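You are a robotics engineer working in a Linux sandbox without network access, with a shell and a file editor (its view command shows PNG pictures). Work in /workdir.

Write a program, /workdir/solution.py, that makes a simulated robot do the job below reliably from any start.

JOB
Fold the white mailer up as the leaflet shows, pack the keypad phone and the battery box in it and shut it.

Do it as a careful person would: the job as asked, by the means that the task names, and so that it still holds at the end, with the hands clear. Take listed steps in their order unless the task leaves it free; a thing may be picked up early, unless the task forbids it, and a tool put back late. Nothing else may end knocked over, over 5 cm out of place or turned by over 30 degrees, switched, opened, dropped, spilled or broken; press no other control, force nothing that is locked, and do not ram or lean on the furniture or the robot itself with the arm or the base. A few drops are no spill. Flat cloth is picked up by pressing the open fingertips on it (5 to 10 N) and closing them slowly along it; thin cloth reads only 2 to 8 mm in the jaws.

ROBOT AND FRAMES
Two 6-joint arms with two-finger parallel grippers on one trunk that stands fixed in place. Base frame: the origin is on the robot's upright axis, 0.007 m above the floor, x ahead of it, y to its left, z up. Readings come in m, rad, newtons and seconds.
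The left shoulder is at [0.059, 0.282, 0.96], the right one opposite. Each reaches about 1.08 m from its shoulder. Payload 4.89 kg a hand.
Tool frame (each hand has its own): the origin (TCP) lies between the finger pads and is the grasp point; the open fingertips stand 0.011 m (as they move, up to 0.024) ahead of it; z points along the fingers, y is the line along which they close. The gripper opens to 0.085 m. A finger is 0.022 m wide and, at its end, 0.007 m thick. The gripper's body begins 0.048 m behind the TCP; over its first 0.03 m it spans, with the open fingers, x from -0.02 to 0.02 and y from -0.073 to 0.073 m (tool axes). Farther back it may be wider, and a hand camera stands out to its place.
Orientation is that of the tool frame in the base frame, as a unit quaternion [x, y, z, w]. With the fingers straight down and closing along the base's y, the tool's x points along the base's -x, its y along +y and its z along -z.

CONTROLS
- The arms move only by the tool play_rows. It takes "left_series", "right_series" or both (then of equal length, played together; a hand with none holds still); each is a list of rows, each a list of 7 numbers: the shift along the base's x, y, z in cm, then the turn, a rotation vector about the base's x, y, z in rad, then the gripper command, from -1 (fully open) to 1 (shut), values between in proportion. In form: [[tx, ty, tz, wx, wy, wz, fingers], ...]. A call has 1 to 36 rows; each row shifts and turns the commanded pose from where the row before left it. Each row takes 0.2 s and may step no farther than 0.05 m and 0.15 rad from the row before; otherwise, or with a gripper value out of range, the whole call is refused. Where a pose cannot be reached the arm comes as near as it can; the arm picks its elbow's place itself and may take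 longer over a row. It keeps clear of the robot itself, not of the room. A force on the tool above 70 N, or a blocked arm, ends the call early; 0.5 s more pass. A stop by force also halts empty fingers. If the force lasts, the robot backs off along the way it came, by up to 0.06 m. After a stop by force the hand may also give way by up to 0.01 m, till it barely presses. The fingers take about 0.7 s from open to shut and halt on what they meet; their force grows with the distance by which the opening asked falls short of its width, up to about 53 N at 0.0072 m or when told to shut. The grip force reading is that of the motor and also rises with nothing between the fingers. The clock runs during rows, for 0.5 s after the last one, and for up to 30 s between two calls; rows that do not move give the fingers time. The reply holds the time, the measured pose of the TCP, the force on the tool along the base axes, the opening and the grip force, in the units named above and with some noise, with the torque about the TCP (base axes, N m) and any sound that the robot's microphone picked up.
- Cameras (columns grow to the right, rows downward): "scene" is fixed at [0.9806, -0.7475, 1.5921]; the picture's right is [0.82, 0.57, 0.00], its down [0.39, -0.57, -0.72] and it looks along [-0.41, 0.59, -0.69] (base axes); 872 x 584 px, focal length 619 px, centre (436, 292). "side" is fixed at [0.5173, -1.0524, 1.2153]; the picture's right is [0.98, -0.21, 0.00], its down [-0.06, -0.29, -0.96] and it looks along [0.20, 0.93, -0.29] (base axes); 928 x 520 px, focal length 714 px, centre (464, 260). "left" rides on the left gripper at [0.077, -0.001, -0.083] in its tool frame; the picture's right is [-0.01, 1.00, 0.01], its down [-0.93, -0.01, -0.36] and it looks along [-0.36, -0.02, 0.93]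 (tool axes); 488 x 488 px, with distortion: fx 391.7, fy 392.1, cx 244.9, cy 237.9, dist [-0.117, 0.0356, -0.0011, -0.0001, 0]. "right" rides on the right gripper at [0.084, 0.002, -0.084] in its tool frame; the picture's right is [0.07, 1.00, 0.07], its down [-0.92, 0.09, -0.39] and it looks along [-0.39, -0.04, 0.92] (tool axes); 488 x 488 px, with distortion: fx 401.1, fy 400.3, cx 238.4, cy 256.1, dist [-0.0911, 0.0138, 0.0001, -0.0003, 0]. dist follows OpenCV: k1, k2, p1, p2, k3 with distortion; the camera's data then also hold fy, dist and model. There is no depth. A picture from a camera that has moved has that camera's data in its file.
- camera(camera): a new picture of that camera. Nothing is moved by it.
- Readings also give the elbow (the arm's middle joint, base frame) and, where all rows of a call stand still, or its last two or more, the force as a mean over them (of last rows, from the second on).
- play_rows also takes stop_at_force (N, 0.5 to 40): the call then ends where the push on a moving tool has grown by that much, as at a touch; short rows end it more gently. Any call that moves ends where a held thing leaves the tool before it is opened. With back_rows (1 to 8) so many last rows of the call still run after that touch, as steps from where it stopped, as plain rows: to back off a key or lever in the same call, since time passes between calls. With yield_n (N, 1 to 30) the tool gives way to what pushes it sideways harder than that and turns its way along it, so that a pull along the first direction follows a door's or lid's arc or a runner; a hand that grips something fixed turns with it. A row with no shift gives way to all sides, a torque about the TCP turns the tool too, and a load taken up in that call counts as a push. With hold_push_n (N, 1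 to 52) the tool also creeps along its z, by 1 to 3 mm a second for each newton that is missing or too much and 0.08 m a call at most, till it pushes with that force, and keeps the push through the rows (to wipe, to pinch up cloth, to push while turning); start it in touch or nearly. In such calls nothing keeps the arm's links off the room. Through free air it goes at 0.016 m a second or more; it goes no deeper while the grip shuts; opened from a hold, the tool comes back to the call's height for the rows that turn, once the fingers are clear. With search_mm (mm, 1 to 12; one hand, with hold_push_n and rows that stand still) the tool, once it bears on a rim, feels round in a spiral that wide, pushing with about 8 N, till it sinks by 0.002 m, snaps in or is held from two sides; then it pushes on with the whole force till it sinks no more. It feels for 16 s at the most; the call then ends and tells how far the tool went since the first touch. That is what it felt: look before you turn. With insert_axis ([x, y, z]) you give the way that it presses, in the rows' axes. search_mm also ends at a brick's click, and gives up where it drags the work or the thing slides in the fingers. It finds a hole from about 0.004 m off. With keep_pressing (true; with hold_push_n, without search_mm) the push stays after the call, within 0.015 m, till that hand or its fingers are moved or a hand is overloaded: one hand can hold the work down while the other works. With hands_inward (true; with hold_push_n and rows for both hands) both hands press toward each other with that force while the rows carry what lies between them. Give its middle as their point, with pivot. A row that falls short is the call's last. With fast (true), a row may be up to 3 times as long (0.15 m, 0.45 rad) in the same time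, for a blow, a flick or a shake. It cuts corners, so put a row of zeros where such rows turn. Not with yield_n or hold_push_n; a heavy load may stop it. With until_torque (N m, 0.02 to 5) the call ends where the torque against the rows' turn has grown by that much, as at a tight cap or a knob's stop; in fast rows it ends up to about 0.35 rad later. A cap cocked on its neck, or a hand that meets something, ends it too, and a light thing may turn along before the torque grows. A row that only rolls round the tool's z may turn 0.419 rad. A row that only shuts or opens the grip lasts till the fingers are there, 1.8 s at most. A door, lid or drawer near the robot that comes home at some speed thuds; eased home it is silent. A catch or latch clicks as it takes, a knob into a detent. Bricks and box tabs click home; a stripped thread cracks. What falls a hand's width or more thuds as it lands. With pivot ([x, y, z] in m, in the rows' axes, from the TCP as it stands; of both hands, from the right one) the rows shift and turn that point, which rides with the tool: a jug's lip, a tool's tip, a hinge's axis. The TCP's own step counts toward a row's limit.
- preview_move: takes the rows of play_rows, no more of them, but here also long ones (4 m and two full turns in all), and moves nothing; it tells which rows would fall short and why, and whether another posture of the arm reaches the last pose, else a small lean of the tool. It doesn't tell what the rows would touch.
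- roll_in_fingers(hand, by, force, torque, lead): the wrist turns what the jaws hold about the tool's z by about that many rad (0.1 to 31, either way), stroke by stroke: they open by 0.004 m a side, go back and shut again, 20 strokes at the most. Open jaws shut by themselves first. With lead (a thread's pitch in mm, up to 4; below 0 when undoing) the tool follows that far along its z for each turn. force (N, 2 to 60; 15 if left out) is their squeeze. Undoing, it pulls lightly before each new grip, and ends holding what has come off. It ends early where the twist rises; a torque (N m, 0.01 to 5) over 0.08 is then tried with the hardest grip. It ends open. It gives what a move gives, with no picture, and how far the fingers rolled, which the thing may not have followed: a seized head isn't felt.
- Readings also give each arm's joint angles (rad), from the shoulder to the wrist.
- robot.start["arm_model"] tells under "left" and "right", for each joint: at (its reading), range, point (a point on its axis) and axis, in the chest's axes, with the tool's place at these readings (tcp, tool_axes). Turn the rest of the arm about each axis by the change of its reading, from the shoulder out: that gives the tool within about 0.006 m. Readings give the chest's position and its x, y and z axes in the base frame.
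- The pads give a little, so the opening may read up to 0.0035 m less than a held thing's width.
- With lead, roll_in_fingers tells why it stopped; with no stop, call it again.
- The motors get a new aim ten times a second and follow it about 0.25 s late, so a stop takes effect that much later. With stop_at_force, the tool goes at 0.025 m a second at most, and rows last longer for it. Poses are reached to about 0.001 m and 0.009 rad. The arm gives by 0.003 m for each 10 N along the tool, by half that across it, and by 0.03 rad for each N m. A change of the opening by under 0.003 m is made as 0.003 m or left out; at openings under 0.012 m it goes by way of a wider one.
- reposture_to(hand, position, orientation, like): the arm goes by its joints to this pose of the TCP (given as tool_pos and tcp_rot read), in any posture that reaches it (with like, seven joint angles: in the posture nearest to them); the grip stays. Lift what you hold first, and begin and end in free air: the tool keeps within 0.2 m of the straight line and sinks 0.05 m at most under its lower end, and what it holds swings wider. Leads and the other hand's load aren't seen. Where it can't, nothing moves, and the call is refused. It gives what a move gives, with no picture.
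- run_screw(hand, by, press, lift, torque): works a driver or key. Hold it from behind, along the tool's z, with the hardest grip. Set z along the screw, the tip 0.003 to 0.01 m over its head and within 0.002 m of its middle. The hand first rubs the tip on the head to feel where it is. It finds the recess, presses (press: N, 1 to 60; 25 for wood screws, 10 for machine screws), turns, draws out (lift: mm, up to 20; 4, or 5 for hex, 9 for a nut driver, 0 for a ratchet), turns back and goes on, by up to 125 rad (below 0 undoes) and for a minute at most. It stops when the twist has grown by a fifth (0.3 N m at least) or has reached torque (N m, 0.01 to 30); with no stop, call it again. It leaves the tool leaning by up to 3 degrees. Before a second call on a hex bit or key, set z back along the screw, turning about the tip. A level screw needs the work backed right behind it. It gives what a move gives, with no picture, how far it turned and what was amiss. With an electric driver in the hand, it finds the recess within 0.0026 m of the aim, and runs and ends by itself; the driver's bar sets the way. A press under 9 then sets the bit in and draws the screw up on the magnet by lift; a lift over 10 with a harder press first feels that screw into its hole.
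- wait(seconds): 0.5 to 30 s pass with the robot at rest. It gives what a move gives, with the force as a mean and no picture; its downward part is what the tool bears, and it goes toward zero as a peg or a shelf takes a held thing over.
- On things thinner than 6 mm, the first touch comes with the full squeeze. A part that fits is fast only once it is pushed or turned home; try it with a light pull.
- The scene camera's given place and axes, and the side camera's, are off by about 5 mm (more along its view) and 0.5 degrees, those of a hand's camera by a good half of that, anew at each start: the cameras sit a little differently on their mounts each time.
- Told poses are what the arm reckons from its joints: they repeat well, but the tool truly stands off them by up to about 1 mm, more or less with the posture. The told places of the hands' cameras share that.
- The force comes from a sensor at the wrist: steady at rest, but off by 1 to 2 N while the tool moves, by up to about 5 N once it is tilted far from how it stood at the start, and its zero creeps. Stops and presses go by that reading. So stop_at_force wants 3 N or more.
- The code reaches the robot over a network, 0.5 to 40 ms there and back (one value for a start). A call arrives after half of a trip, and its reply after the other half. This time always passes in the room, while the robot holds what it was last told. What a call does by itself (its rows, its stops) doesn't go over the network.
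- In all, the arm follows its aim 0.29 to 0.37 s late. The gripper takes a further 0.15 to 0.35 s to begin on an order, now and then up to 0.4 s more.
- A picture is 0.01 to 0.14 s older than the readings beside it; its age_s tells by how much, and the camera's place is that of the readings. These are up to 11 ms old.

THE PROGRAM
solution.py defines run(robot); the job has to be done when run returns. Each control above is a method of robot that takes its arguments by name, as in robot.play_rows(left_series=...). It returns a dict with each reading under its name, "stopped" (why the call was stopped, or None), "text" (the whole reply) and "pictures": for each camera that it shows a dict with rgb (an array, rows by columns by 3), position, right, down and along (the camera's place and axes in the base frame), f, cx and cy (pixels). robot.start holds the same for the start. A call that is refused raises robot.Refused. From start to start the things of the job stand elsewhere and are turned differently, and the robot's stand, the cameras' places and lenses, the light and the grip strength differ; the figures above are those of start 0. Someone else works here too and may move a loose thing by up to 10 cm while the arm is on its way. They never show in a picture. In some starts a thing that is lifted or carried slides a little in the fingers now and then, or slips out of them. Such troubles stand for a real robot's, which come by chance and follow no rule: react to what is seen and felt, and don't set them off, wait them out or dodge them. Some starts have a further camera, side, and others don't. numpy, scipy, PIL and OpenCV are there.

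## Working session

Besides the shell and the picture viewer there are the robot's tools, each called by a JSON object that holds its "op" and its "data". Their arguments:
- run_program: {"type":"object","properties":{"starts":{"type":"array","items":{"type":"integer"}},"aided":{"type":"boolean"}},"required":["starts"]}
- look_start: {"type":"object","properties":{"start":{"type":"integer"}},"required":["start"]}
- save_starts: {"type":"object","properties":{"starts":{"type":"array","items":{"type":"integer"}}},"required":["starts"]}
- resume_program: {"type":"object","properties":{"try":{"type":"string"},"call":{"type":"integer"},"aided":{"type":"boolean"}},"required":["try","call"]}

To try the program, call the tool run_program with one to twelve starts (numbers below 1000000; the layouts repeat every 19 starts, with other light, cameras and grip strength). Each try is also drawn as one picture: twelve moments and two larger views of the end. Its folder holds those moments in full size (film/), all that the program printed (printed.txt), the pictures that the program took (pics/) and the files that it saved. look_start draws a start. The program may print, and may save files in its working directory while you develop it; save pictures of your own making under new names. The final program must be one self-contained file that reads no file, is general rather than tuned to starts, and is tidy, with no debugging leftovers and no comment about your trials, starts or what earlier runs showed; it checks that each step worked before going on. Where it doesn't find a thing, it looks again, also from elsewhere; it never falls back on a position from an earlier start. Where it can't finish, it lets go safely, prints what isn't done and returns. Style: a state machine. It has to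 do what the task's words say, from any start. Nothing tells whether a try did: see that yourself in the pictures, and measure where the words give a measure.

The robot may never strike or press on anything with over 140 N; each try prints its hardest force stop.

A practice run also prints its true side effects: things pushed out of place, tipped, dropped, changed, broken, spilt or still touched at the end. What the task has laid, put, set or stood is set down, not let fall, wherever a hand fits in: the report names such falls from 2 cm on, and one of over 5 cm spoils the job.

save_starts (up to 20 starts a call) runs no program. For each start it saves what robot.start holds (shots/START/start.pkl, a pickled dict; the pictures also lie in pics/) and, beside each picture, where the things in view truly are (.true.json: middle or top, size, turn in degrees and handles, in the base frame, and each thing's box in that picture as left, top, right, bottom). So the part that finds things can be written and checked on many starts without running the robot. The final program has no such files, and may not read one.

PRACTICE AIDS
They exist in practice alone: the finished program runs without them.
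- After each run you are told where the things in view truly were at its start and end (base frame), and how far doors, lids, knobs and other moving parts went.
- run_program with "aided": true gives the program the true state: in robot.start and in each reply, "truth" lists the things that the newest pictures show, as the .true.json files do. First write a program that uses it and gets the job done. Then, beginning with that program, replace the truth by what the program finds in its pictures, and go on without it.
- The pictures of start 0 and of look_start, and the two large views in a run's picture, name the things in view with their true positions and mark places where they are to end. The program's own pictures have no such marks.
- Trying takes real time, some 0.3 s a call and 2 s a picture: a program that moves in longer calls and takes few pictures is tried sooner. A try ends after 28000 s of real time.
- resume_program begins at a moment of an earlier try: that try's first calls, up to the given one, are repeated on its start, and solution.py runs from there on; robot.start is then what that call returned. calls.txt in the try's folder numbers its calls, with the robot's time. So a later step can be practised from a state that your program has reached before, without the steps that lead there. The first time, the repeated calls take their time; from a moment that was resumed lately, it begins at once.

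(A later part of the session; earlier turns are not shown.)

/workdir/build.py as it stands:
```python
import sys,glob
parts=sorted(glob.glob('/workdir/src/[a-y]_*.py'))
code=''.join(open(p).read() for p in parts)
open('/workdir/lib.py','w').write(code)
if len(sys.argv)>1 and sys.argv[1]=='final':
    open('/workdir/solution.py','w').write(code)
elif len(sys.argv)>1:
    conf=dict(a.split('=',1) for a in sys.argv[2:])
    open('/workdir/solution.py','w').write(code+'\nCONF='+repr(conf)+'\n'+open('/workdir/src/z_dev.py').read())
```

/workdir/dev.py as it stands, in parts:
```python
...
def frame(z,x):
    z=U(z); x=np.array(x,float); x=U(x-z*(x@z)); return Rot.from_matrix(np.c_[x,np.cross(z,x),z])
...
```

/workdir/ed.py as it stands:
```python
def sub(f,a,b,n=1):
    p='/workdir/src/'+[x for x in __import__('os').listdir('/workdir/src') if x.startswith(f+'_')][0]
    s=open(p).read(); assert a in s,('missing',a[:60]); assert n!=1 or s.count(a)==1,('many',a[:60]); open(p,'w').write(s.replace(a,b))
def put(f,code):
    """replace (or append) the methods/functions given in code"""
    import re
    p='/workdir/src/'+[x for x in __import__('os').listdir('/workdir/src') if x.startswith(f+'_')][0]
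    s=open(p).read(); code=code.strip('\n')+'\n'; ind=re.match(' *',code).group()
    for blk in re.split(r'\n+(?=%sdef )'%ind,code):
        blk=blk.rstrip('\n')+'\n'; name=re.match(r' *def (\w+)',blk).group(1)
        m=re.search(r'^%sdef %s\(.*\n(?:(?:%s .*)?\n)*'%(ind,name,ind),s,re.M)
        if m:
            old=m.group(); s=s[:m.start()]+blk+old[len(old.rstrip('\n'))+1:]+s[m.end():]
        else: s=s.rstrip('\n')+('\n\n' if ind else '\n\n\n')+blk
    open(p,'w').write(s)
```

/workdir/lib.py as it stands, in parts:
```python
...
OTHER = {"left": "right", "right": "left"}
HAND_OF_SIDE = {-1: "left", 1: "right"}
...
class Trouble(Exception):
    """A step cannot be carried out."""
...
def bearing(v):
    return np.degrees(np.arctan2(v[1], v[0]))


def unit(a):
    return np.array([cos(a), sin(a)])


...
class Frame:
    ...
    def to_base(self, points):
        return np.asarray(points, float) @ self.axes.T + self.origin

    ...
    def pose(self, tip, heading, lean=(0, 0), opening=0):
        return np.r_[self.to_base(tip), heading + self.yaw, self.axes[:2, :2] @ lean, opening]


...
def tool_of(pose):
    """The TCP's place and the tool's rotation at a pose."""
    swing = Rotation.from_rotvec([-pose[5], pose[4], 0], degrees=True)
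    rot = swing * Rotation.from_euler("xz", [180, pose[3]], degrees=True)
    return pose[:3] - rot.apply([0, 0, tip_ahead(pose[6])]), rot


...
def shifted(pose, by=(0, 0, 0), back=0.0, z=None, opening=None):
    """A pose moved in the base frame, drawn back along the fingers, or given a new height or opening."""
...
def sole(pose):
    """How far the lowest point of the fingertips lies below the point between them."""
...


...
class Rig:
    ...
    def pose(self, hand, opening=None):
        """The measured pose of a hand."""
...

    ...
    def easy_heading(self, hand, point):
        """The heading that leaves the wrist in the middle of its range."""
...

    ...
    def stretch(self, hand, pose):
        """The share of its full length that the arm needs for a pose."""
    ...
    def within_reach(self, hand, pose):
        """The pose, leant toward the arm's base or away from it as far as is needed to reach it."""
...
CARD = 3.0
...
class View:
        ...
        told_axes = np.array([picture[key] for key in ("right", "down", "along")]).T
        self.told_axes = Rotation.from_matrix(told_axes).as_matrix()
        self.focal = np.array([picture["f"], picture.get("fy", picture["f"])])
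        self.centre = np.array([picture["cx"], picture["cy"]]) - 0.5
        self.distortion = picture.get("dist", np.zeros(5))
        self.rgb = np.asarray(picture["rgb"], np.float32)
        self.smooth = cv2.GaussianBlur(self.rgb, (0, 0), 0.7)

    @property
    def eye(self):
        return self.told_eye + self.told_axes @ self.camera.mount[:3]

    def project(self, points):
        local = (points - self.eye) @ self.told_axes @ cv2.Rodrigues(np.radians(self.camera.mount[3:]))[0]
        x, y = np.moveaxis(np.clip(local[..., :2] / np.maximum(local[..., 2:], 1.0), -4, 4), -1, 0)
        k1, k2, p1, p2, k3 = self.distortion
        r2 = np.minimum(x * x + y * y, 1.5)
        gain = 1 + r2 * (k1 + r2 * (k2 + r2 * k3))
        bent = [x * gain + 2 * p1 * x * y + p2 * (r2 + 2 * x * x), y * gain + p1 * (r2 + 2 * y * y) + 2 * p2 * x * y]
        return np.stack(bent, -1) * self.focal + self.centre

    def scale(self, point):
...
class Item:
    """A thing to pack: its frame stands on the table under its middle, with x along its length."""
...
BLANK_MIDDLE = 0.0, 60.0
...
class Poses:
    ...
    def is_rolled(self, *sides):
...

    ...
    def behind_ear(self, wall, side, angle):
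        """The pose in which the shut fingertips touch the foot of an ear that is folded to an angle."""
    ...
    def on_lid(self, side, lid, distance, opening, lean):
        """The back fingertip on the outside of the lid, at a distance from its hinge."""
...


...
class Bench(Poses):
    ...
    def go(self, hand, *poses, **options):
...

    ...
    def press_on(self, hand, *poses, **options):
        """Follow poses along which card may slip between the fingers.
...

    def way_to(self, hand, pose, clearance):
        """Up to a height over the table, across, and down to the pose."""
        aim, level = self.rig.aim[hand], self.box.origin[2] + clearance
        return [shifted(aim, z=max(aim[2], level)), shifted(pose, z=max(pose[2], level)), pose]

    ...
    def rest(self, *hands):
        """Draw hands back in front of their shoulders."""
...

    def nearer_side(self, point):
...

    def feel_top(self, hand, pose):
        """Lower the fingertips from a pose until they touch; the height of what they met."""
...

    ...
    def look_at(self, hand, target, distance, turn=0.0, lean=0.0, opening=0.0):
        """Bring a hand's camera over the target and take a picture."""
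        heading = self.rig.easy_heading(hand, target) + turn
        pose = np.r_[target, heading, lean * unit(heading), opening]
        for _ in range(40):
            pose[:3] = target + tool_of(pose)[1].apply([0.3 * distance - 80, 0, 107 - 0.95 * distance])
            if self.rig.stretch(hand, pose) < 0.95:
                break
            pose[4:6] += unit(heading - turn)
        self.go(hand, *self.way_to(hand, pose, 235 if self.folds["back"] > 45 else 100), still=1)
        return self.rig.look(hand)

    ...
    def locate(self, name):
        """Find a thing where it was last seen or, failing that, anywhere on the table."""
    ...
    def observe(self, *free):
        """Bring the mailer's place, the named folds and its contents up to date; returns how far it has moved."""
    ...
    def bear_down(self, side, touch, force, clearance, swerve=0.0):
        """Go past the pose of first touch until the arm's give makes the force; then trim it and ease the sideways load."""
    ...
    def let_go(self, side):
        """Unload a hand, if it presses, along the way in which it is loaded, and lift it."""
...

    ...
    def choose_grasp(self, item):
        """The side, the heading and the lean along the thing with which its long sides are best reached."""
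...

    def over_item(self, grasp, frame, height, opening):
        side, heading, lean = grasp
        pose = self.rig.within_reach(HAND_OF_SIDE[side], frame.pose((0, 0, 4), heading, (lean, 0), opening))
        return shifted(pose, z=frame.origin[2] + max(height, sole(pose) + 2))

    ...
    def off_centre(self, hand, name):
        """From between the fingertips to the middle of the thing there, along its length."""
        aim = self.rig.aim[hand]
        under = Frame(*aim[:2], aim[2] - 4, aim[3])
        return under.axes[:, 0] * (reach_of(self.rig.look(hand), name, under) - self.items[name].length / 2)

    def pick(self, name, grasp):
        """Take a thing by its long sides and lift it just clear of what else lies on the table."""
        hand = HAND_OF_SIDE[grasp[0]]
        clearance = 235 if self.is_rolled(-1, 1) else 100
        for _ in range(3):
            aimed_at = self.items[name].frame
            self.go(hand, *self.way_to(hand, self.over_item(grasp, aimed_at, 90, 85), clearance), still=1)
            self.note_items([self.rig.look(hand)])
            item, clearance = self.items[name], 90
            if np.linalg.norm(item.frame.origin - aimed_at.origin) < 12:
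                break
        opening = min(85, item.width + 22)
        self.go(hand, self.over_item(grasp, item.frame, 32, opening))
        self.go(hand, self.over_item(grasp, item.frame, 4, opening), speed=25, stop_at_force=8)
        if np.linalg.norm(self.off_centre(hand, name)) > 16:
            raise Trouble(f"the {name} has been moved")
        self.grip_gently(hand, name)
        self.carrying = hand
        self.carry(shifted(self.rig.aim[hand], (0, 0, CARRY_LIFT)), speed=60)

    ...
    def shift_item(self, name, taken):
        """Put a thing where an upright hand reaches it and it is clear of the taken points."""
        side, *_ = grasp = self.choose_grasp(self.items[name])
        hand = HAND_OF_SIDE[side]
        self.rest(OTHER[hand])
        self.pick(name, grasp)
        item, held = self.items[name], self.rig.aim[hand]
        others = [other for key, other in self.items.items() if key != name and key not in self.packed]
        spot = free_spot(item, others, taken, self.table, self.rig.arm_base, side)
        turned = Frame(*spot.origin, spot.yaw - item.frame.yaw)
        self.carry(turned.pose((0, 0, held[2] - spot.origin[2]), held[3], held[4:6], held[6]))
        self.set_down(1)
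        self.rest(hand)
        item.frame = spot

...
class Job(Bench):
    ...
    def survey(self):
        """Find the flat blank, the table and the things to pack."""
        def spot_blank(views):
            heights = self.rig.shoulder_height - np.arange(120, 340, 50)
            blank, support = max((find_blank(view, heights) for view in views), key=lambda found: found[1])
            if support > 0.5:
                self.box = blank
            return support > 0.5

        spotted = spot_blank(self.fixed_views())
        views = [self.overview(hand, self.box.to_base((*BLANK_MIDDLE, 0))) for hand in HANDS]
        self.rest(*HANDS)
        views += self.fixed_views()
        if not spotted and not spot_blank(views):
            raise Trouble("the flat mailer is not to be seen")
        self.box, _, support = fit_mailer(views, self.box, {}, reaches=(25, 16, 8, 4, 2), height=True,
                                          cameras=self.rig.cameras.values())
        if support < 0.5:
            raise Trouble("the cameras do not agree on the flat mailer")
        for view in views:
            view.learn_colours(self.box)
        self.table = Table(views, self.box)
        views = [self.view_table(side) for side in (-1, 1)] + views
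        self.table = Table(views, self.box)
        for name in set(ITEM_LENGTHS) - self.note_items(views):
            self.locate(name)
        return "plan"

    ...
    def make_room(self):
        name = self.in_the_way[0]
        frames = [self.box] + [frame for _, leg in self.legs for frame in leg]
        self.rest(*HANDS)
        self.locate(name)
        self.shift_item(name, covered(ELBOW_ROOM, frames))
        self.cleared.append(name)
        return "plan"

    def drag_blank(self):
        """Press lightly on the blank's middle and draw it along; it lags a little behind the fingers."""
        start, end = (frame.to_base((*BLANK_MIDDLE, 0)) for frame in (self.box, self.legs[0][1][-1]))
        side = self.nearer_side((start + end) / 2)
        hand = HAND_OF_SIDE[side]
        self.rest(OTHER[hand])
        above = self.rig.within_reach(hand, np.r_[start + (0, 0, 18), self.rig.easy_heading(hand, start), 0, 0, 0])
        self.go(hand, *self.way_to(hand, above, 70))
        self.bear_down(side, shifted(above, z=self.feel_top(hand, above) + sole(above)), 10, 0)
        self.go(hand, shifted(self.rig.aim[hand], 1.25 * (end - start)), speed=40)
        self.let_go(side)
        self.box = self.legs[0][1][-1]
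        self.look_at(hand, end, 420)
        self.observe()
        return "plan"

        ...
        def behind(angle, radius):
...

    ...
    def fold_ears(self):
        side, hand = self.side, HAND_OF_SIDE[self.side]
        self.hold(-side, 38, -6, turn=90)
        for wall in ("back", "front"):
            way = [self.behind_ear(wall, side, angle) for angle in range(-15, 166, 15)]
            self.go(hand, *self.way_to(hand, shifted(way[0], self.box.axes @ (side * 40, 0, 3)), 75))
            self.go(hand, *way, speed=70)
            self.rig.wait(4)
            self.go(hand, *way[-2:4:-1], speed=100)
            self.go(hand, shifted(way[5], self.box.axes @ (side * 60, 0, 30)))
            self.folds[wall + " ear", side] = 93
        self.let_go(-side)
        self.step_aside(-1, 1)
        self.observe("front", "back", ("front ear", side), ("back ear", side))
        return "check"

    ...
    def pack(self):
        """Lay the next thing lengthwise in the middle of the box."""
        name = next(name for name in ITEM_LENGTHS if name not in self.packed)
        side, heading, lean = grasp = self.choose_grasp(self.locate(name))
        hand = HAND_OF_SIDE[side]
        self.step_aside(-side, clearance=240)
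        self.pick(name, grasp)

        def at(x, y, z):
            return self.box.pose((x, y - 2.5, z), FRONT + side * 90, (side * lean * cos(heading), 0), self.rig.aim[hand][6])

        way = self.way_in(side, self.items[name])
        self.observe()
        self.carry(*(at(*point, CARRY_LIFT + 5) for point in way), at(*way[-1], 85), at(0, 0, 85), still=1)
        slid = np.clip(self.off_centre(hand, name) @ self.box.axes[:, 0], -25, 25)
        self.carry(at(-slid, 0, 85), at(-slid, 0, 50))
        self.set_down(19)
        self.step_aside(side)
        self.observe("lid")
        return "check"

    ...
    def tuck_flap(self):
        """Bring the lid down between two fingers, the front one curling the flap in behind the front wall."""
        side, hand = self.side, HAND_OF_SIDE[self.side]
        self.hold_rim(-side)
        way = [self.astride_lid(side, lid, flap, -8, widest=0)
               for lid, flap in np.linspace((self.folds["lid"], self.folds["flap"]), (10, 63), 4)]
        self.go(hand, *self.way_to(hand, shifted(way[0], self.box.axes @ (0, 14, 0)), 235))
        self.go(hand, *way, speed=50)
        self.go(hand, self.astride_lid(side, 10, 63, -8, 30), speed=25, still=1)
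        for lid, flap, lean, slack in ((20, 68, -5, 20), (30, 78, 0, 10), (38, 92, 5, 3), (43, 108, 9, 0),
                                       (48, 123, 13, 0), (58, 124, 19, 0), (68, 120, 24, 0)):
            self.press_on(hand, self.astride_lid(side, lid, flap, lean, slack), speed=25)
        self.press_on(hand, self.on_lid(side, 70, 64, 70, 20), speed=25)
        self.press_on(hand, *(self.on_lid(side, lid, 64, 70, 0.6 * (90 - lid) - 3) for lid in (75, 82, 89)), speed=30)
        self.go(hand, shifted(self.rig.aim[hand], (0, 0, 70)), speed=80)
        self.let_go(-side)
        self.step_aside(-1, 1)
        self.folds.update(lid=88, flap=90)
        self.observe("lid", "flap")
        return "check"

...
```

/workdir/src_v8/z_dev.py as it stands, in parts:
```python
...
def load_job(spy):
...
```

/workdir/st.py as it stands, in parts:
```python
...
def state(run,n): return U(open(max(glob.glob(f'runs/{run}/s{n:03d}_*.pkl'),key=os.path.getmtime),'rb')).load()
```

{"op": "resume_program", "data": {"try": "064_start25", "call": 160, "aided": true}}

```text
start 25: the program ran to its end; ended at 406 s after 8 calls; force stops 0; side effects: mailer is still touched; mailer left front ear is still touched; picture: runs/066_start25/film.png
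truly, at the start (base frame, m): white mailer middle [0.551, 0.033, 0.735], turned -110.0 degrees; keypad phone middle [0.63, 0.306, 0.741], turned 33.0 degrees; white mailer inside top [0.555, 0.032, 0.736], turned -110.0 degrees; battery box middle [0.631, -0.318, 0.743], turned -145.0 degrees; white mailer left inner wall middle [0.614, 0.211, 0.735], turned to 0.0 degrees (shut 90.0, open 0.0); white mailer left wall top middle [0.603, 0.18, 0.735], turned to 0.0 degrees (shut 90.0, open 0.0); white mailer left outer wall middle [0.592, 0.149, 0.735], turned to -0.0 degrees (shut 90.0, open 0.0); white mailer left front ear middle [0.512, 0.168, 0.735], turned to -0.0 degrees (shut 90.0, open 0.0); white mailer right lid wing middle [0.673, -0.12, 0.735], turned to 0.0 degrees (shut 90.0, open 0.0); white mailer left back ear middle [0.666, 0.113, 0.735], turned to 0.0 degrees (shut 90.0, open 0.0); white mailer right back ear middle [0.59, -0.101, 0.735], turned to 0.0 degrees (shut 90.0, open 0.0); white mailer front wall middle [0.473, 0.061, 0.735], turned to 0.0 degrees (shut 90.0, open 0.0); white mailer tuck flap middle [0.781, -0.048, 0.735], turned to -0.0 degrees (shut 90.0, open 0.0); white mailer left lid wing middle [0.742, 0.076, 0.735], turned to 0.0 degrees (shut 90.0, open 0.0); white mailer lid middle [0.707, -0.022, 0.735], turned to -0.0 degrees (shut 90.0, open 0.0); white mailer back wall middle [0.63, 0.005, 0.735], turned to -0.0 degrees (shut 90.0, open 0.0)
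truly, at the end (base frame, m): white mailer middle [0.534, -0.01, 0.735], turned -101.0 degrees; keypad phone middle [0.63, 0.306, 0.741], turned 33.0 degrees; white mailer inside top [0.538, -0.011, 0.736], turned -101.0 degrees; battery box middle [0.631, -0.318, 0.743], turned -145.0 degrees; white mailer left front ear middle [0.499, 0.067, 0.765], turned to 151.6 degrees (shut 90.0, open 0.0); white mailer right front ear middle [0.48, -0.09, 0.767], turned to 92.7 degrees (shut 90.0, open 0.0); white mailer right back ear middle [0.552, -0.104, 0.767], turned to 91.8 degrees (shut 90.0, open 0.0); white mailer left back ear middle [0.587, 0.07, 0.767], turned to 93.3 degrees (shut 90.0, open 0.0); white mailer left outer wall middle [0.558, 0.111, 0.735], turned to 0.0 degrees (shut 90.0, open 0.0); white mailer front wall middle [0.475, 0.002, 0.763], turned to 77.9 degrees (shut 90.0, open 0.0); white mailer right outer wall middle [0.51, -0.13, 0.735], turned to 0.0 degrees (shut 90.0, open 0.0); white mailer back wall middle [0.593, -0.022, 0.764], turned to 77.7 degrees (shut 90.0, open 0.0); white mailer left wall top middle [0.564, 0.143, 0.735], turned to -0.0 degrees (shut 90.0, open 0.0); white mailer left inner wall middle [0.57, 0.175, 0.735], turned to -0.0 degrees (shut 90.0, open 0.0); white mailer lid middle [0.609, -0.025, 0.844], turned to 0.9 degrees (shut 90.0, open 0.0); white mailer right lid wing middle [0.589, -0.126, 0.844], turned to 0.2 degrees (shut 90.0, open 0.0)
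truly, parts that move: white mailer left inner wall turns from 90 (shut) to 0 (open) degrees: 0 at the start, 0 to 0 on the way, -0 at the end; white mailer left wall top turns from 90 (shut) to 0 (open) degrees: 0 at the start, 0 to 0 on the way, -0 at the end; white mailer left outer wall turns from 90 (shut) to 0 (open) degrees: -0 at the start, -0 to -0 on the way, 0 at the end; white mailer left front ear turns from 90 (shut) to 0 (open) degrees: -0 at the start, -10.4 to 151.6 on the way, 151.6 at the end; white mailer right lid wing turns from 90 (shut) to 0 (open) degrees: 0 at the start, 0 to 0.2 on the way, 0.2 at the end; white mailer left back ear turns from 90 (shut) to 0 (open) degrees: 0 at the start, 0 to 93.3 on the way, 93.3 at the end; white mailer right back ear turns from 90 (shut) to 0 (open) degrees: 0 at the start, 0 to 91.9 on the way, 91.8 at the end; white mailer front wall turns from 90 (shut) to 0 (open) degrees: 0 at the start, 0 to 83.2 on the way, 77.9 at the end
```

```bash
cd /workdir && cat $(ls -d runs/*|tail -1)/log.txt | cut -c1-170
```

```text
begin 21:26:25
#161 t400 experiment L(-119,-30,9) e(0,-1,0) F(0,-1,0) rF(8,-3,34) box(4,-2,1 2/0) F=82 B=78 L=1 lfe=57 rfe=93 lbe=93 rbe=92
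#162 t401 experiment L(-110,-22,9) e(0,0,0) F(0,0,0) rF(8,-2,33) F=83 lfe=71
#163 t402 experiment L(-99,-18,8) e(1,0,0) F(0,0,1) rF(8,-2,34) lfe=84
#164 t402 experiment L(-91,-17,9) e(0,-1,1) F(0,0,1) rF(8,-2,34) lfe=94
#165 t404 experiment L(-83,-16,9) e(0,1,1) F(0,0,0) rF(7,-2,33) F=82 lfe=106
#166 t404 experiment L(-73,-19,9) e(1,0,0) F(0,0,0) rF(7,-2,33) F=81 lfe=121
#167 t405 experiment L(-66,-24,9) e(0,0,0) F(0,0,0) rF(8,-2,34) F=80 lfe=136
#168 t406 experiment L(-59,-32,9) e(0,0,1) F(-1,1,0) rF(8,-2,33) F=78 lfe=152
real 12 21:26:36
```

```bash
cd /workdir && cat > exp.py <<'EOF'
def experiment(spy):
    job=load_job(spy); rig=job.rig; side=job.side; hand=HAND_OF_SIDE[side]
    for a in range(-10,61,7): job.go(hand,job.behind_ear("front",side,a),speed=70)
EOF
python3 build.py dev exp=exp.py load=064_start25:151 n=160 k=13
```

```text
(no output)
```

{"op": "resume_program", "data": {"try": "064_start25", "call": 160, "aided": true}}

```text
start 25: the program ran to its end; ended at 407 s after 11 calls; force stops 0; side effects: mailer is still touched; mailer left front ear is still touched; picture: runs/067_start25/film.png
truly, at the start (base frame, m): white mailer middle [0.551, 0.033, 0.735], turned -110.0 degrees; keypad phone middle [0.63, 0.306, 0.741], turned 33.0 degrees; white mailer inside top [0.555, 0.032, 0.736], turned -110.0 degrees; battery box middle [0.631, -0.318, 0.743], turned -145.0 degrees; white mailer left inner wall middle [0.614, 0.211, 0.735], turned to 0.0 degrees (shut 90.0, open 0.0); white mailer left wall top middle [0.603, 0.18, 0.735], turned to 0.0 degrees (shut 90.0, open 0.0); white mailer left outer wall middle [0.592, 0.149, 0.735], turned to -0.0 degrees (shut 90.0, open 0.0); white mailer left front ear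 middle [0.512, 0.168, 0.735], turned to -0.0 degrees (shut 90.0, open 0.0); white mailer right lid wing middle [0.673, -0.12, 0.735], turned to 0.0 degrees (shut 90.0, open 0.0); white mailer left back ear middle [0.666, 0.113, 0.735], turned to 0.0 degrees (shut 90.0, open 0.0); white mailer right back ear middle [0.59, -0.101, 0.735], turned to 0.0 degrees (shut 90.0, open 0.0); white mailer front wall middle [0.473, 0.061, 0.735], turned to 0.0 degrees (shut 90.0, open 0.0); white mailer tuck flap middle [0.781, -0.048, 0.735], turned to -0.0 degrees (shut 90.0, open 0.0); white mailer left lid wing middle [0.742, 0.076, 0.735], turned to 0.0 degrees (shut 90.0, open 0.0); white mailer lid middle [0.707, -0.022, 0.735], turned to -0.0 degrees (shut 90.0, open 0.0); white mailer back wall middle [0.63, 0.005, 0.735], turned to -0.0 degrees (shut 90.0, open 0.0)
truly, at the end (base frame, m): white mailer middle [0.53, -0.012, 0.735], turned -97.0 degrees; keypad phone middle [0.63, 0.306, 0.741], turned 33.0 degrees; white mailer inside top [0.534, -0.012, 0.736], turned -97.0 degrees; battery box middle [0.631, -0.318, 0.743], turned -145.0 degrees; white mailer left outer wall middle [0.546, 0.11, 0.735], turned to 0.0 degrees (shut 90.0, open 0.0); white mailer left wall top middle [0.551, 0.143, 0.735], turned to 0.0 degrees (shut 90.0, open 0.0); white mailer left front ear middle [0.507, 0.096, 0.765], turned to 54.1 degrees (shut 90.0, open 0.0); white mailer right front ear middle [0.486, -0.095, 0.765], turned to 92.7 degrees (shut 90.0, open 0.0); white mailer left inner wall middle [0.555, 0.175, 0.735], turned to -0.0 degrees (shut 90.0, open 0.0); white mailer right back ear middle [0.555, -0.105, 0.767], turned to 91.8 degrees (shut 90.0, open 0.0);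 white mailer front wall middle [0.474, -0.004, 0.764], turned to 85.1 degrees (shut 90.0, open 0.0); white mailer left back ear middle [0.578, 0.071, 0.767], turned to 93.2 degrees (shut 90.0, open 0.0); white mailer back wall middle [0.59, -0.019, 0.764], turned to 77.6 degrees (shut 90.0, open 0.0); white mailer right outer wall middle [0.514, -0.134, 0.735], turned to 0.0 degrees (shut 90.0, open 0.0); white mailer right wall top middle [0.51, -0.166, 0.735], turned to 1.0 degrees (shut 90.0, open 0.0); white mailer left lid wing middle [0.621, 0.081, 0.844], turned to 0.0 degrees (shut 90.0, open 0.0)
truly, parts that move: white mailer left inner wall turns from 90 (shut) to 0 (open) degrees: 0 at the start, 0 to 0 on the way, -0 at the end; white mailer left wall top turns from 90 (shut) to 0 (open) degrees: 0 at the start, 0 to 0 on the way, 0 at the end; white mailer left outer wall turns from 90 (shut) to 0 (open) degrees: -0 at the start, -0 to -0 on the way, 0 at the end; white mailer left front ear turns from 90 (shut) to 0 (open) degrees: -0 at the start, -10.4 to 54.1 on the way, 54.1 at the end; white mailer right lid wing turns from 90 (shut) to 0 (open) degrees: 0 at the start, 0 to 0.2 on the way, 0.2 at the end; white mailer left back ear turns from 90 (shut) to 0 (open) degrees: 0 at the start, 0 to 93.3 on the way, 93.2 at the end; white mailer right back ear turns from 90 (shut) to 0 (open) degrees: 0 at the start, 0 to 91.9 on the way, 91.8 at the end; white mailer front wall turns from 90 (shut) to 0 (open) degrees: 0 at the start, 0 to 87.7 on the way, 85.1 at the end
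```

```bash
cd /workdir && cat $(ls -d runs/*|tail -1)/log.txt | cut -c1-170
```

```text
begin 21:27:18
#161 t399 experiment L(-129,-72,12) e(-6,1,4) F(-21,0,7) rF(13,-2,33) box(7,-5,1 6/0) F=80 B=78 L=1 lfe=14 rfe=93 lbe=93 rbe=92
#162 t400 experiment L(-129,-67,13) e(-4,2,4) F(-14,1,7) rF(13,-2,33) F=82 lfe=20
#163 t401 experiment L(-129,-63,11) e(-2,1,2) F(-8,1,3) rF(12,-2,33) F=86 lfe=23
#164 t402 experiment L(-128,-59,10) e(-1,1,1) F(-3,0,2) rF(13,-3,34) F=87 lfe=28
#165 t402 experiment L(-128,-56,10) e(0,0,1) F(0,-2,0) rF(12,-2,33) lfe=31
#166 t403 experiment L(-128,-51,10) e(0,0,1) F(0,-1,0) rF(11,-2,33) lfe=36
#167 t404 experiment L(-128,-47,10) e(-1,0,1) F(0,-1,0) rF(11,-3,33) lfe=40
#168 t405 experiment L(-127,-43,9) e(0,-1,0) F(-1,-1,0) rF(11,-2,33) lfe=42
#169 t406 experiment L(-125,-37,10) e(0,1,1) F(-1,0,1) rF(11,-2,33) F=86 lfe=45
#170 t407 experiment L(-122,-33,10) e(0,0,1) F(0,0,0) rF(11,-2,33) lfe=49
#171 t407 experiment L(-119,-29,9) e(0,0,1) F(-1,0,0) rF(11,-2,34) F=85 lfe=54
real 15 21:27:33
```

```bash
cd /workdir && cat > /tmp/e.py <<'EOF'
import sys; sys.path.insert(0,'/workdir')
from ed import *
sub('h','''        for wall in ("back", "front"):
            way = [self.behind_ear(wall, side, angle) for angle in range(-15, 166, 15)]
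''','''        for wall, start in (("back", -15), ("front", -30)):
            way = [self.behind_ear(wall, side, angle) for angle in range(start, 166, 15)]
''')
sub('h','''            self.go(hand, *way[-2:4:-1], speed=100)
            self.go(hand, shifted(way[5], self.box.axes @ (side * 60, 0, 30)))
''','''            self.go(hand, *way[-2:-9:-1], speed=100)
            self.go(hand, shifted(way[-8], self.box.axes @ (side * 60, 0, 30)))
''')
sub('h','''        self.press_on(hand, self.on_lid(side, 70, 64, 70, 20), speed=25)
        self.press_on(hand, *(self.on_lid(side, lid, 64, 70, 0.6 * (90 - lid) - 3) for lid in (75, 82, 89)), speed=30)
''','''        for lid, opening, lean in ((76, 48, 8), (80, 70, 3), (89, 70, -3)):
            self.press_on(hand, self.on_lid(side, lid, 64, opening, lean), speed=20)
''')
put('h','''
    def drag_blank(self):
        start, end = (frame.to_base((*BLANK_MIDDLE, CARD)) for frame in (self.box, self.legs[0][1][-1]))
        hand = self.drag(start, end, 10)
        self.box = self.legs[0][1][-1]
        self.look_at(hand, end, 420)
        self.observe()
        return "plan"
''')
sub('h','''        side, heading, lean = grasp = self.choose_grasp(self.locate(name))
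''','''        side, heading, lean = grasp = self.get_at(name)
''')
sub('h','''        self.locate(name)
        self.shift_item(''','''        self.shift_item(''')
sub('g','''        side, *_ = grasp = self.choose_grasp(self.items[name])
''','''        side, *_ = grasp = self.get_at(name)
''')
sub('g','''    def over_item(self''','''    def get_at(self, name):
        """Find a thing and choose its grasp; while it lies too far out for any, draw it nearer."""
        for _ in range(4):
            item = self.locate(name)
            side, heading, lean = self.choose_grasp(item)
            if self.rig.stretch(HAND_OF_SIDE[side], item.frame.pose((0, 0, 4), heading, (lean, 0))) < 0.985:
                return side, heading, lean
            top = item.frame.to_base((0, 0, Item.HEIGHT))
            inward = np.r_[unit(bearing(self.rig.arm_base[HAND_OF_SIDE[side]] - top[:2])), 0]
            self.drag(top + 10 * inward, top + 80 * inward, 6)
        raise Trouble(f"the {name} is out of reach")

    def drag(self, start, end, force):
        """Press lightly on a thing's top and draw it along; it lags a little behind. Returns the hand that did it."""
        side = self.nearer_side((start + end) / 2)
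        hand = HAND_OF_SIDE[side]
        self.rest(OTHER[hand])
        above = self.rig.within_reach(hand, np.r_[start + (0, 0, 18), self.rig.easy_heading(hand, start), 0, 0, 0])
        self.go(hand, *self.way_to(hand, above, self.headroom))
        self.bear_down(side, shifted(above, z=self.feel_top(hand, above) + sole(above)), force, 0)
        self.go(hand, shifted(self.rig.aim[hand], 1.25 * (end - start)), speed=40)
        self.let_go(side)
        return hand

    def over_item(self''')
sub('g','''    def way_to(self, hand''','''    @property
    def headroom(self):
        """The height at which a hand passes over the mailer."""
        return 235 if self.folds["back"] > 45 else 100

    def way_to(self, hand''')
sub('g','''235 if self.folds["back"] > 45 else 100), still=1)''','''self.headroom), still=1)''')
sub('g','''        hand = HAND_OF_SIDE[grasp[0]]
        clearance = 235 if self.is_rolled(-1, 1) else 100
''','''        hand, clearance = HAND_OF_SIDE[grasp[0]], self.headroom
''')
sub('g','aim[2] - 4, aim[3])','aim[2] - max(4, sole(aim) + 2), aim[3])')
EOF
python3 /tmp/e.py && python3 build.py && cat st.py && python3 - <<'EOF'
from st import *
j=state('064_start26',332); rig=j.rig
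for p in ((1075,-263),(1120,-339),(1000,-300),(1040,-500)):
    top=np.r_[p,750+17]; inward=np.r_[unit(bearing(rig.arm_base['right']-top[:2])),0]; s=top+10*inward
    for dh in (0,180):
        a=rig.within_reach('right',np.r_[s,rig.easy_heading('right',s)+dh,0,0,0]); R=tool_of(a)[1]
        print(p,a.round(),np.hypot(*a[4:6]).round(),'cam z',[(a[:3]+R.apply(q))[2].round()-750 for q in((100,0,-105),(38,0,-118),(-57,0,-105))])
EOF
```

```text
from lib import *
import lib,glob,pickle,os,sys
np.set_printoptions(suppress=True,precision=2,linewidth=200)
class U(pickle.Unpickler):
    def persistent_load(s,n): return getattr(lib,n)
def state(run,n): return U(open(max(glob.glob(f'runs/{run}/s{n:03d}_*.pkl'),key=os.path.getmtime),'rb')).load()Traceback (most recent call last):
  File "<stdin>", line 2, in <module>
AttributeError: 'dict' object has no attribute 'rig'
```

```bash
cd /workdir && python3 - <<'EOF'
from st import *
j=state('064_start26',332); rig=j['rig']
for p in ((1075,-263),(1120,-339),(1000,-300),(1040,-500)):
    top=np.r_[p,750+17]; inward=np.r_[unit(bearing(rig.arm_base['right']-top[:2])),0]; s=top+10*inward
    for dh in (0,):
        a=rig.within_reach('right',np.r_[s,rig.easy_heading('right',s)+dh,0,0,0]); R=tool_of(a)[1]
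        print(p,a.round(),np.hypot(*a[4:6]).round(),rig.stretch('right',a),'cam z',[(a[:3]+R.apply(q))[2].round()-750 for q in((100,0,-105),(38,0,-118),(-57,0,-105))])
print(rig.arm_base)
EOF
```

```text
(1075, -263) [1065. -265.  767.  181.  -26.   -1.    0.] 27.0 0.9792600035171433 cam z [np.float64(66.0), np.float64(106.0), np.float64(136.0)]
(1120, -339) [1110. -340.  767.  177.  -39.    2.    0.] 39.0 0.9790067883093841 cam z [np.float64(34.0), np.float64(84.0), np.float64(134.0)]
(1000, -300) [ 990. -301.  767.  179.   -7.    0.    0.] 7.0 0.9774122369042441 cam z [np.float64(109.0), np.float64(129.0), np.float64(128.0)]
(1040, -500) [1030. -499.  767.  167.  -15.    3.    0.] 15.0 0.9785760873199328 cam z [np.float64(93.0), np.float64(121.0), np.float64(133.0)]
{'left': array([ 60.1, 420. ]), 'right': array([  60.1, -420. ])}
```

```bash
cd /workdir; python3 build.py dev load=064_start26:332,064_start19:411
```

```text
(no output)
```

{"op": "resume_program", "data": {"try": "064_start26", "call": 332, "aided": true}}

```text
start 26: the program ran to its end; ended at 964 s after 153 calls; force stops 0; side effects: none; picture: runs/068_start26/film.png
truly, at the start (base frame, m): white mailer middle [0.731, -0.131, 0.75], turned 14.0 degrees; keypad phone middle [0.525, 0.102, 0.757], turned 46.0 degrees; white mailer inside top [0.73, -0.127, 0.752], turned 14.0 degrees; battery box middle [1.02, -0.339, 0.758], turned -15.0 degrees; white mailer left lid wing middle [0.59, 0.005, 0.75], turned to 0.0 degrees (shut 90.0, open 0.0); white mailer tuck flap middle [0.672, 0.105, 0.75], turned to -0.0 degrees (shut 90.0, open 0.0); white mailer lid middle [0.691, 0.029, 0.75], turned to -0.0 degrees (shut 90.0, open 0.0); white mailer left front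 ear middle [0.641, -0.239, 0.75], turned to -0.0 degrees (shut 90.0, open 0.0); white mailer left back ear middle [0.601, -0.079, 0.75], turned to 0.0 degrees (shut 90.0, open 0.0); white mailer back wall middle [0.711, -0.05, 0.75], turned to -0.0 degrees (shut 90.0, open 0.0); white mailer front wall middle [0.751, -0.212, 0.75], turned to 0.0 degrees (shut 90.0, open 0.0); white mailer right lid wing middle [0.791, 0.055, 0.75], turned to 0.0 degrees (shut 90.0, open 0.0); white mailer left wall top middle [0.58, -0.169, 0.75], turned to -0.0 degrees (shut 90.0, open 0.0); white mailer left inner wall middle [0.549, -0.177, 0.75], turned to -0.0 degrees (shut 90.0, open 0.0); white mailer left outer wall middle [0.612, -0.161, 0.75], turned to -0.0 degrees (shut 90.0, open 0.0); white mailer right back ear middle [0.821, -0.024, 0.75], turned to 0.0 degrees (shut 90.0, open 0.0)
truly, at the end (base frame, m): white mailer left wall top middle [0.603, 0.085, 0.809], turned to 88.3 degrees (shut 90.0, open 0.0); white mailer right wall top middle [0.634, -0.093, 0.809], turned to 93.0 degrees (shut 90.0, open 0.0); white mailer left outer wall middle [0.603, 0.088, 0.78], turned to 89.5 degrees (shut 90.0, open 0.0); white mailer right outer wall middle [0.635, -0.097, 0.78], turned to 89.5 degrees (shut 90.0, open 0.0); white mailer left lid wing middle [0.606, 0.075, 0.785], turned to 93.2 degrees (shut 90.0, open 0.0); white mailer right lid wing middle [0.633, -0.083, 0.785], turned to 94.0 degrees (shut 90.0, open 0.0); white mailer left inner wall middle [0.604, 0.081, 0.78], turned to 91.0 degrees (shut 90.0, open 0.0); white mailer right inner wall middle [0.633, -0.089, 0.78], turned to 86.3 degrees (shut 90.0, open 0.0); white mailer lid middle [0.619, -0.004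, 0.807], turned to 91.5 degrees (shut 90.0, open 0.0); white mailer front wall middle [0.565, -0.014, 0.779], turned to 89.3 degrees (shut 90.0, open 0.0); white mailer tuck flap middle [0.568, -0.013, 0.778], turned to 88.1 degrees (shut 90.0, open 0.0); white mailer back wall middle [0.671, 0.005, 0.78], turned to 91.1 degrees (shut 90.0, open 0.0)
truly, parts that move: white mailer left lid wing turns from 90 (shut) to 0 (open) degrees: 0 at the start, 0 to 161.1 on the way, 93.2 at the end; white mailer tuck flap turns from 90 (shut) to 0 (open) degrees: -0 at the start, -0.8 to 122 on the way, 88.1 at the end; white mailer lid turns from 90 (shut) to 0 (open) degrees: -0 at the start, -43.3 to 91.5 on the way, 91.5 at the end; white mailer left front ear turns from 90 (shut) to 0 (open) degrees: -0 at the start, -23.9 to 145.8 on the way, 89.5 at the end; white mailer left back ear turns from 90 (shut) to 0 (open) degrees: 0 at the start, -16 to 160.9 on the way, 89.5 at the end; white mailer back wall turns from 90 (shut) to 0 (open) degrees: -0 at the start, -0 to 143.5 on the way, 91.1 at the end; white mailer front wall turns from 90 (shut) to 0 (open) degrees: 0 at the start, 0 to 145 on the way, 89.3 at the end; white mailer right lid wing turns from 90 (shut) to 0 (open) degrees: 0 at the start, 0 to 162.5 on the way, 94 at the end
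```

```bash
cd /workdir; d=$(ls -d runs/*|tail -1); sed '/== fold_wing/,/== tuck_flap/d' $d/log.txt | grep -v grip_gently | cut -c1-140
```

```text
begin 21:43:09
== pack 332
#333 t688 look_at R(374,275,235) e(0,-1,1) F(0,-1,0) w85 box(0,0,1 -0/0) F=90 B=89 L=-19 T=1 lfe=90 lbe=90 lo=90 lt=88 rt=93 li=91 lw=1
  items batte [1078. -262.] 89x59 err [-2.  3.] -0
#335 t691 rest L(-461,-194,311) e(0,0,0) F(0,0,0) rbe=90 ro=90
> LEAF(1065,83 -57) 336
#336 t695 drag R(328,407,36) e(0,0,1) F(0,-2,-1)
#337 t697 feel_top R(328,408,24) e(0,0,0) F(0,-1,0) near109 touch
#338 t699 bear_down R(328,407,59) e(0,0,0) F(0,-1,-2)
#339 t701 bear_down R(328,407,24) e(0,0,3) F(0,-2,5) near110
#340 t702 bear_down R(328,407,24) e(0,1,2) F(0,-2,4) near110
#341 t705 drag R(326,319,24) e(-1,0,2) F(0,1,2) rfe=90 ri=86
#342 t706 let_go R(325,319,36) e(-1,-1,0) F(0,-1,-2)
#343 t709 look_at R(313,313,222) e(-1,0,-1) F(0,-1,-1) w85
  items batte [ 995. -274.] 89x57 err [-1.  2.] -0
#345 t713 step_aside L(-200,-40,270) e(0,0,0) F(1,-1,-1)
#346 t717 pick R(326,333,90) e(-1,-1,0) F(-1,0,0) w85
  items batte [ 994. -269.] 92x59 err [-6. -0.] -0
#348 t720 pick R(322,333,32) e(-1,0,0) F(0,0,0) w81
#349 t722 pick R(322,332,7) e(0,-1,1) F(0,0,0) w81
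> off batte 2 true 6 tilt 0 lean 27
#397 t790 carry R(321,333,31) e(-1,0,1) F(0,0,-1) w52 [50.8>51.5/2.9]
> obs sup 0.89 1.1s err [0.3 0.2] 0.2 phone
#401 t797 carry R(-1,-2,86) e(-1,0,1) F(-1,1,0) w52 [50.8>51.5/3.0]
> off batte 2 true 6 tilt 0 lean 27
#403 t798 carry R(-2,-2,51) e(0,0,1) F(0,1,0) w52 [50.8>51.5/2.8]
#404 t800 set_down R(-2,-2,26) e(-1,0,0) F(-1,0,1) w52 [50.8>51.5/3.3] box(0,1,1 -0/0) touch
#405 t802 set_down R(-2,-3,27) e(-1,0,0) F(-1,0,1) w58 [58.5>58.5/0.0] box(1,3,1 1/0) B=89
#406 t803 set_down R(-3,-2,97) e(-1,0,0) F(-1,0,0) w58 [58.5>58.5/0.0]
#407 t807 step_aside R(199,-40,270) e(-1,0,0) F(-1,0,-1)
> obs sup 0.94 2.2s err [-0.5  0.2] -0.1 L=-20/-19 battery box phone
== check 411
#456 t914 tuck_flap L(0,84,191) e(0,1,0) F(0,0,0) rF(0,-1,32) box(0,-1,1 0/0)
#457 t917 tuck_flap L(0,4,176) e(0,0,0) F(0,1,1) rF(0,-1,32) B=91 L=9 T=62
#458 t919 tuck_flap L(0,36,172) e(0,0,0) F(0,0,2) w64 rF(-1,-1,32) L=6 T=70
#459 t921 tuck_flap L(0,13,159) e(0,0,0) F(1,0,2) w58 rF(0,-1,31) L=16 T=74
#460 t924 tuck_flap L(0,-5,143) e(0,0,1) F(1,0,3) w51 rF(0,-1,31) L=26 T=82
#461 t925 tuck_flap L(0,-14,125) e(0,0,1) F(1,0,2) w46 rF(0,-1,31) L=34 T=94
#462 t927 tuck_flap L(0,-15,114) e(0,0,2) F(1,-2,5) w42 rF(0,-1,31) L=40 T=107
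#463 t929 tuck_flap L(0,-12,105) e(0,0,0) F(1,-1,3) w38 rF(0,-3,6) box(-1,-1,1 0/0) L=44 T=120 stopped in row 3 (left hand): the held thing 
#464 t930 tuck_flap R(97,-14,59) e(-1,3,14) F(-1,0,33) box(-1,0,1 0/0) T=119
#465 t931 tuck_flap L(0,-13,103) e(0,-1,2) F(1,-2,5) w38 rF(-1,1,33) L=45 T=120
#466 t933 tuck_flap L(0,-17,90) e(0,0,1) F(2,1,4) w40 rF(-1,0,33) L=54 T=122
#467 t935 tuck_flap L(0,-21,75) e(0,-1,0) F(0,-2,2) w44 rF(0,0,33) L=66 T=118
#468 t937 tuck_flap L(0,-32,74) e(0,-1,0) F(1,2,2) w49 rF(-1,0,34) L=74 T=101
#469 t938 tuck_flap L(-1,-44,72) e(-1,0,1) F(1,3,2) w70 rF(-1,0,33) L=78 T=100
#470 t940 tuck_flap L(0,-45,66) e(0,0,1) F(0,2,3) w70 rF(-1,1,33) F=89 L=87 T=92
#471 t941 tuck_flap L(0,-46,134) e(0,-1,-1) F(0,0,-1) w70 rF(-1,0,33)
#472 t943 let_go R(98,-14,71) e(0,0,-1) F(-1,0,-1)
#473 t946 step_aside L(-200,-40,269) e(0,0,-1) F(2,-1,-1) R(200,-39,270) e(0,1,0) F(-1,1,-1)
> obs sup 0.94 2.9s err [ 0.1 -0.2] -0.2 L=88/87 T=87/92 battery box phone
== check 477
== press_lid 477
#478 t954 press_lid L(0,-34,92) e(0,-1,0) F(0,1,-1) box(0,0,1 0/0)
#479 t956 press_lid L(0,-33,58) e(0,0,4) F(-2,-1,9) L=92 T=88
#480 t960 wait lF(-2,-1,9)
#481 t964 step_aside L(-199,-41,270) e(1,-1,0) F(1,0,-1)
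> obs sup 0.94 2.2s err [0.1 0. ] -0.2 L=90/92 battery box phone
== check 485
== finish 485
The mailer is folded, packed and shut.
real 425 21:50:14
```

```bash
cd /workdir; for s in 22 24 36; do echo "## $s"; awk '/== roll_side/{n++} n>=1' runs/064_start$s/log.txt | grep -E ' (lt|rt|li|ri)=|click' | cut -c1-175 | awk '/click/{c++} {l[NR]=$0; if($0~/click/) k[c]=NR} END{for(j=1;j<=c;j++){for(i=k[j]-1;i<=k[j]+3&&i<=NR;i++) if(!(i in p)){print l[i];p[i]=1}}; for(i=k[c]+4;i<=NR;i++) print l[i]}'; done; for d in runs/06[348]_*; do grep -B60 -m9 'carry' $d/log.txt | awk '/items (batte|phone)/{w=$0} /grip_gently/{g=$0} /carry/&&g{match(g,/\[[^]]*\]/); a=substr(g,RSTART,RLENGTH); match(w,/[0-9]+x[0-9]+/); printf "%s%s ", substr(w,RSTART,RLENGTH), a; g=""}'; done
```

```text
## 22
#303 t633 release lF(-10,2,52) R(45,-54,79) e(0,0,-1) F(1,1,-1) w30 B=81 lt=65 li=114
#304 t636 step_aside lF(-6,9,50) R(180,-69,200) e(0,1,0) F(0,1,-1) box(4,-1,2 -1/0) B=83 lo=90 lt=80 li=100 heard: click, click
#306 t642 square_back_wall lF(-6,2,47) R(109,55,122) e(1,1,0) F(0,3,-1) B=90 L=5 lt=81 li=99 rw=4
#309 t649 bend_lid_back lF(-6,2,48) R(21,-12,139) e(1,0,-1) F(0,0,-1) lt=82 li=98
#310 t654 bend_lid_back lF(-6,2,47) R(20,110,120) e(0,0,0) F(1,-2,0) B=83 L=-40 lbe=89 lt=83 li=98
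#331 t695 roll_side R(90,12,31) e(0,0,-1) F(1,0,-3) w10 box(1,0,4 0/1) ro=90 rt=74 ri=106
#332 t698 roll_side R(90,13,10) e(0,1,20) F(-3,-1,48) w9 box(0,1,2 0/0) B=89 rt=94 ri=86 heard: click, click
#333 t700 release L(-45,-54,30) e(0,0,0) F(0,0,0) w30 rF(-2,-1,47) rt=95 ri=86
#336 t705 release R(90,13,11) e(0,1,0) F(0,0,0) w30 box(1,0,2 0/0) rt=94
## 24
#249 t574 step_aside lF(-8,-2,44) R(180,-70,201) e(0,0,1) F(0,0,-1) B=82 lt=76 li=104
#250 t576 square_back_wall lF(-8,-3,43) R(180,112,122) e(0,1,0) F(0,-2,-1) B=88 lt=83 li=97 heard: click, click
#251 t579 square_back_wall lF(-7,-2,43) R(108,55,122) e(0,1,0) F(1,0,-1) box(1,0,2 -0/0) B=91 L=5 lt=86 li=95 rw=5
#253 t584 step_aside lF(-6,-2,42) R(180,-70,200) e(0,0,0) F(0,0,0) lt=87 li=94
#256 t596 bend_lid_back lF(-5,-2,42) R(180,-69,199) e(0,1,-1) F(0,0,0) B=87 L=-20 lt=88 li=93
#276 t635 roll_side R(90,12,31) e(0,0,-1) F(1,2,0) w10 box(0,-1,3 0/0) rt=80 ri=100
#277 t639 roll_side R(90,12,9) e(0,0,19) F(1,-5,49) w9 box(-1,0,2 0/0) B=89 ro=90 rt=95 ri=86 heard: click, click
#281 t646 release R(90,12,10) e(1,0,-1) F(2,2,0) w30 rt=93
## 36
#210 t507 roll_side R(89,12,10) e(-1,0,20) F(3,-2,46) w10 box(-1,0,1 0/0) F=90 B=82 rt=78 ri=102
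#211 t508 release L(-46,-55,30) e(-1,-1,0) F(0,0,1) w30 rF(1,-4,44) B=83 rt=84 ri=97 heard: click, click
#212 t511 release L(-45,-55,80) e(0,-1,0) F(0,0,0) w30 rF(3,-4,46) B=88 rt=88 ri=93
#213 t514 bend_lid_back L(-20,-13,139) e(0,0,0) F(-1,0,1) rF(0,1,39) rt=88
#214 t518 bend_lid_back L(-21,109,120) e(-1,-1,1) F(0,-2,2) rF(2,-1,45) B=84 L=-39 ri=92
#235 t561 roll_side L(-90,11,32) e(0,-1,-1) F(0,-1,-1) w9 box(0,0,3 0/1) lo=90 lt=71 li=110
#236 t565 roll_side L(-90,12,9) e(0,0,19) F(-1,-5,41) w10 rF(-3,1,-3) box(1,0,1 0/0) B=89 lt=95 li=86 heard: click, click
#240 t572 release L(-91,11,11) e(-1,-1,0) F(-1,0,2) w30 box(0,-1,1 0/0) lt=93
114x54[46.1>48.1/17.4] 91x59[53.7>54.5/3.5] 117x53[47.3>48.8/17.3] 114x54[45.9>49.3/17.3] 114x54[46.0>48.8/15.6] 116x54[46.2>48.8/16.5] 91x60[53.7>54.7/2.8] 109x49[45.4>46.7/17.3] 109x50[44.2>46.7/16.9] 91x58[53.5>54.0/1.9] 84x55[49.6>50.0/3.6] 112x54[45.8>49.2/19.5] 82x53[48.2>48.8/2.2] 121x59[48.8>51.3/16.8] 88x56[51.4>52.4/2.7] 106x47[41.5>44.4/22.4] 109x49[41.3>44.9/21.8] 85x54[51.4>52.0/2.9] 120x57[49.1>51.5/16.1] 86x55[50.5>51.1/2.0] 95x61[55.2>56.1/2.8] 118x56[47.8>50.1/17.6] 94x61[55.3>56.1/1.9] 121x53[49.3>52.2/15.8] 82x54[49.2>49.6/2.2] 119x57[49.1>50.8/15.3] 89x57[51.7>52.0/2.6] 106x52[44.0>45.2/20.8] 88x57[51.9>52.6/2.7] 84x54[48.9>49.6/3.1] 113x55[43.7>48.4/28.3] 84x54[49.0>49.6/2.6] 114x53[43.1>47.2/22.1] 90x59[53.9>54.4/3.7] 95x61[55.4>55.9/3.7] 118x56[43.3>50.0/23.9] 94x61[55.6>55.9/2.0] 107x53[40.7>45.5/26.3] 82x54[40.5>45.5/28.1] 82x53[48.6>49.3/2.1] 119x58[45.8>50.8/24.6] 89x57[51.8>52.4/2.3] 108x52[41.3>46.0/30.3] 107x49[40.7>46.0/29.9] 107x50[42.0>45.9/27.2] 107x49[41.4>45.9/32.4] 86x55[49.7>50.0/2.9] 117x57[43.2>48.8/24.4] 92x60[54.1>54.7/2.5] 83x54[49.2>50.0/2.6] 109x51[42.0>46.6/30.5] 84x54[49.4>50.0/2.9] 113x52[44.2>49.0/24.9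] 82x53[47.8>48.3/2.6] 112x52[40.9>45.6/28.4] 83x52[48.6>49.6/2.2] 105x47[40.5>44.5/24.6] 109x48[39.9>44.8/24.7] 86x56[51.7>52.5/3.5] 92x59[50.8>51.5/2.9] 
```

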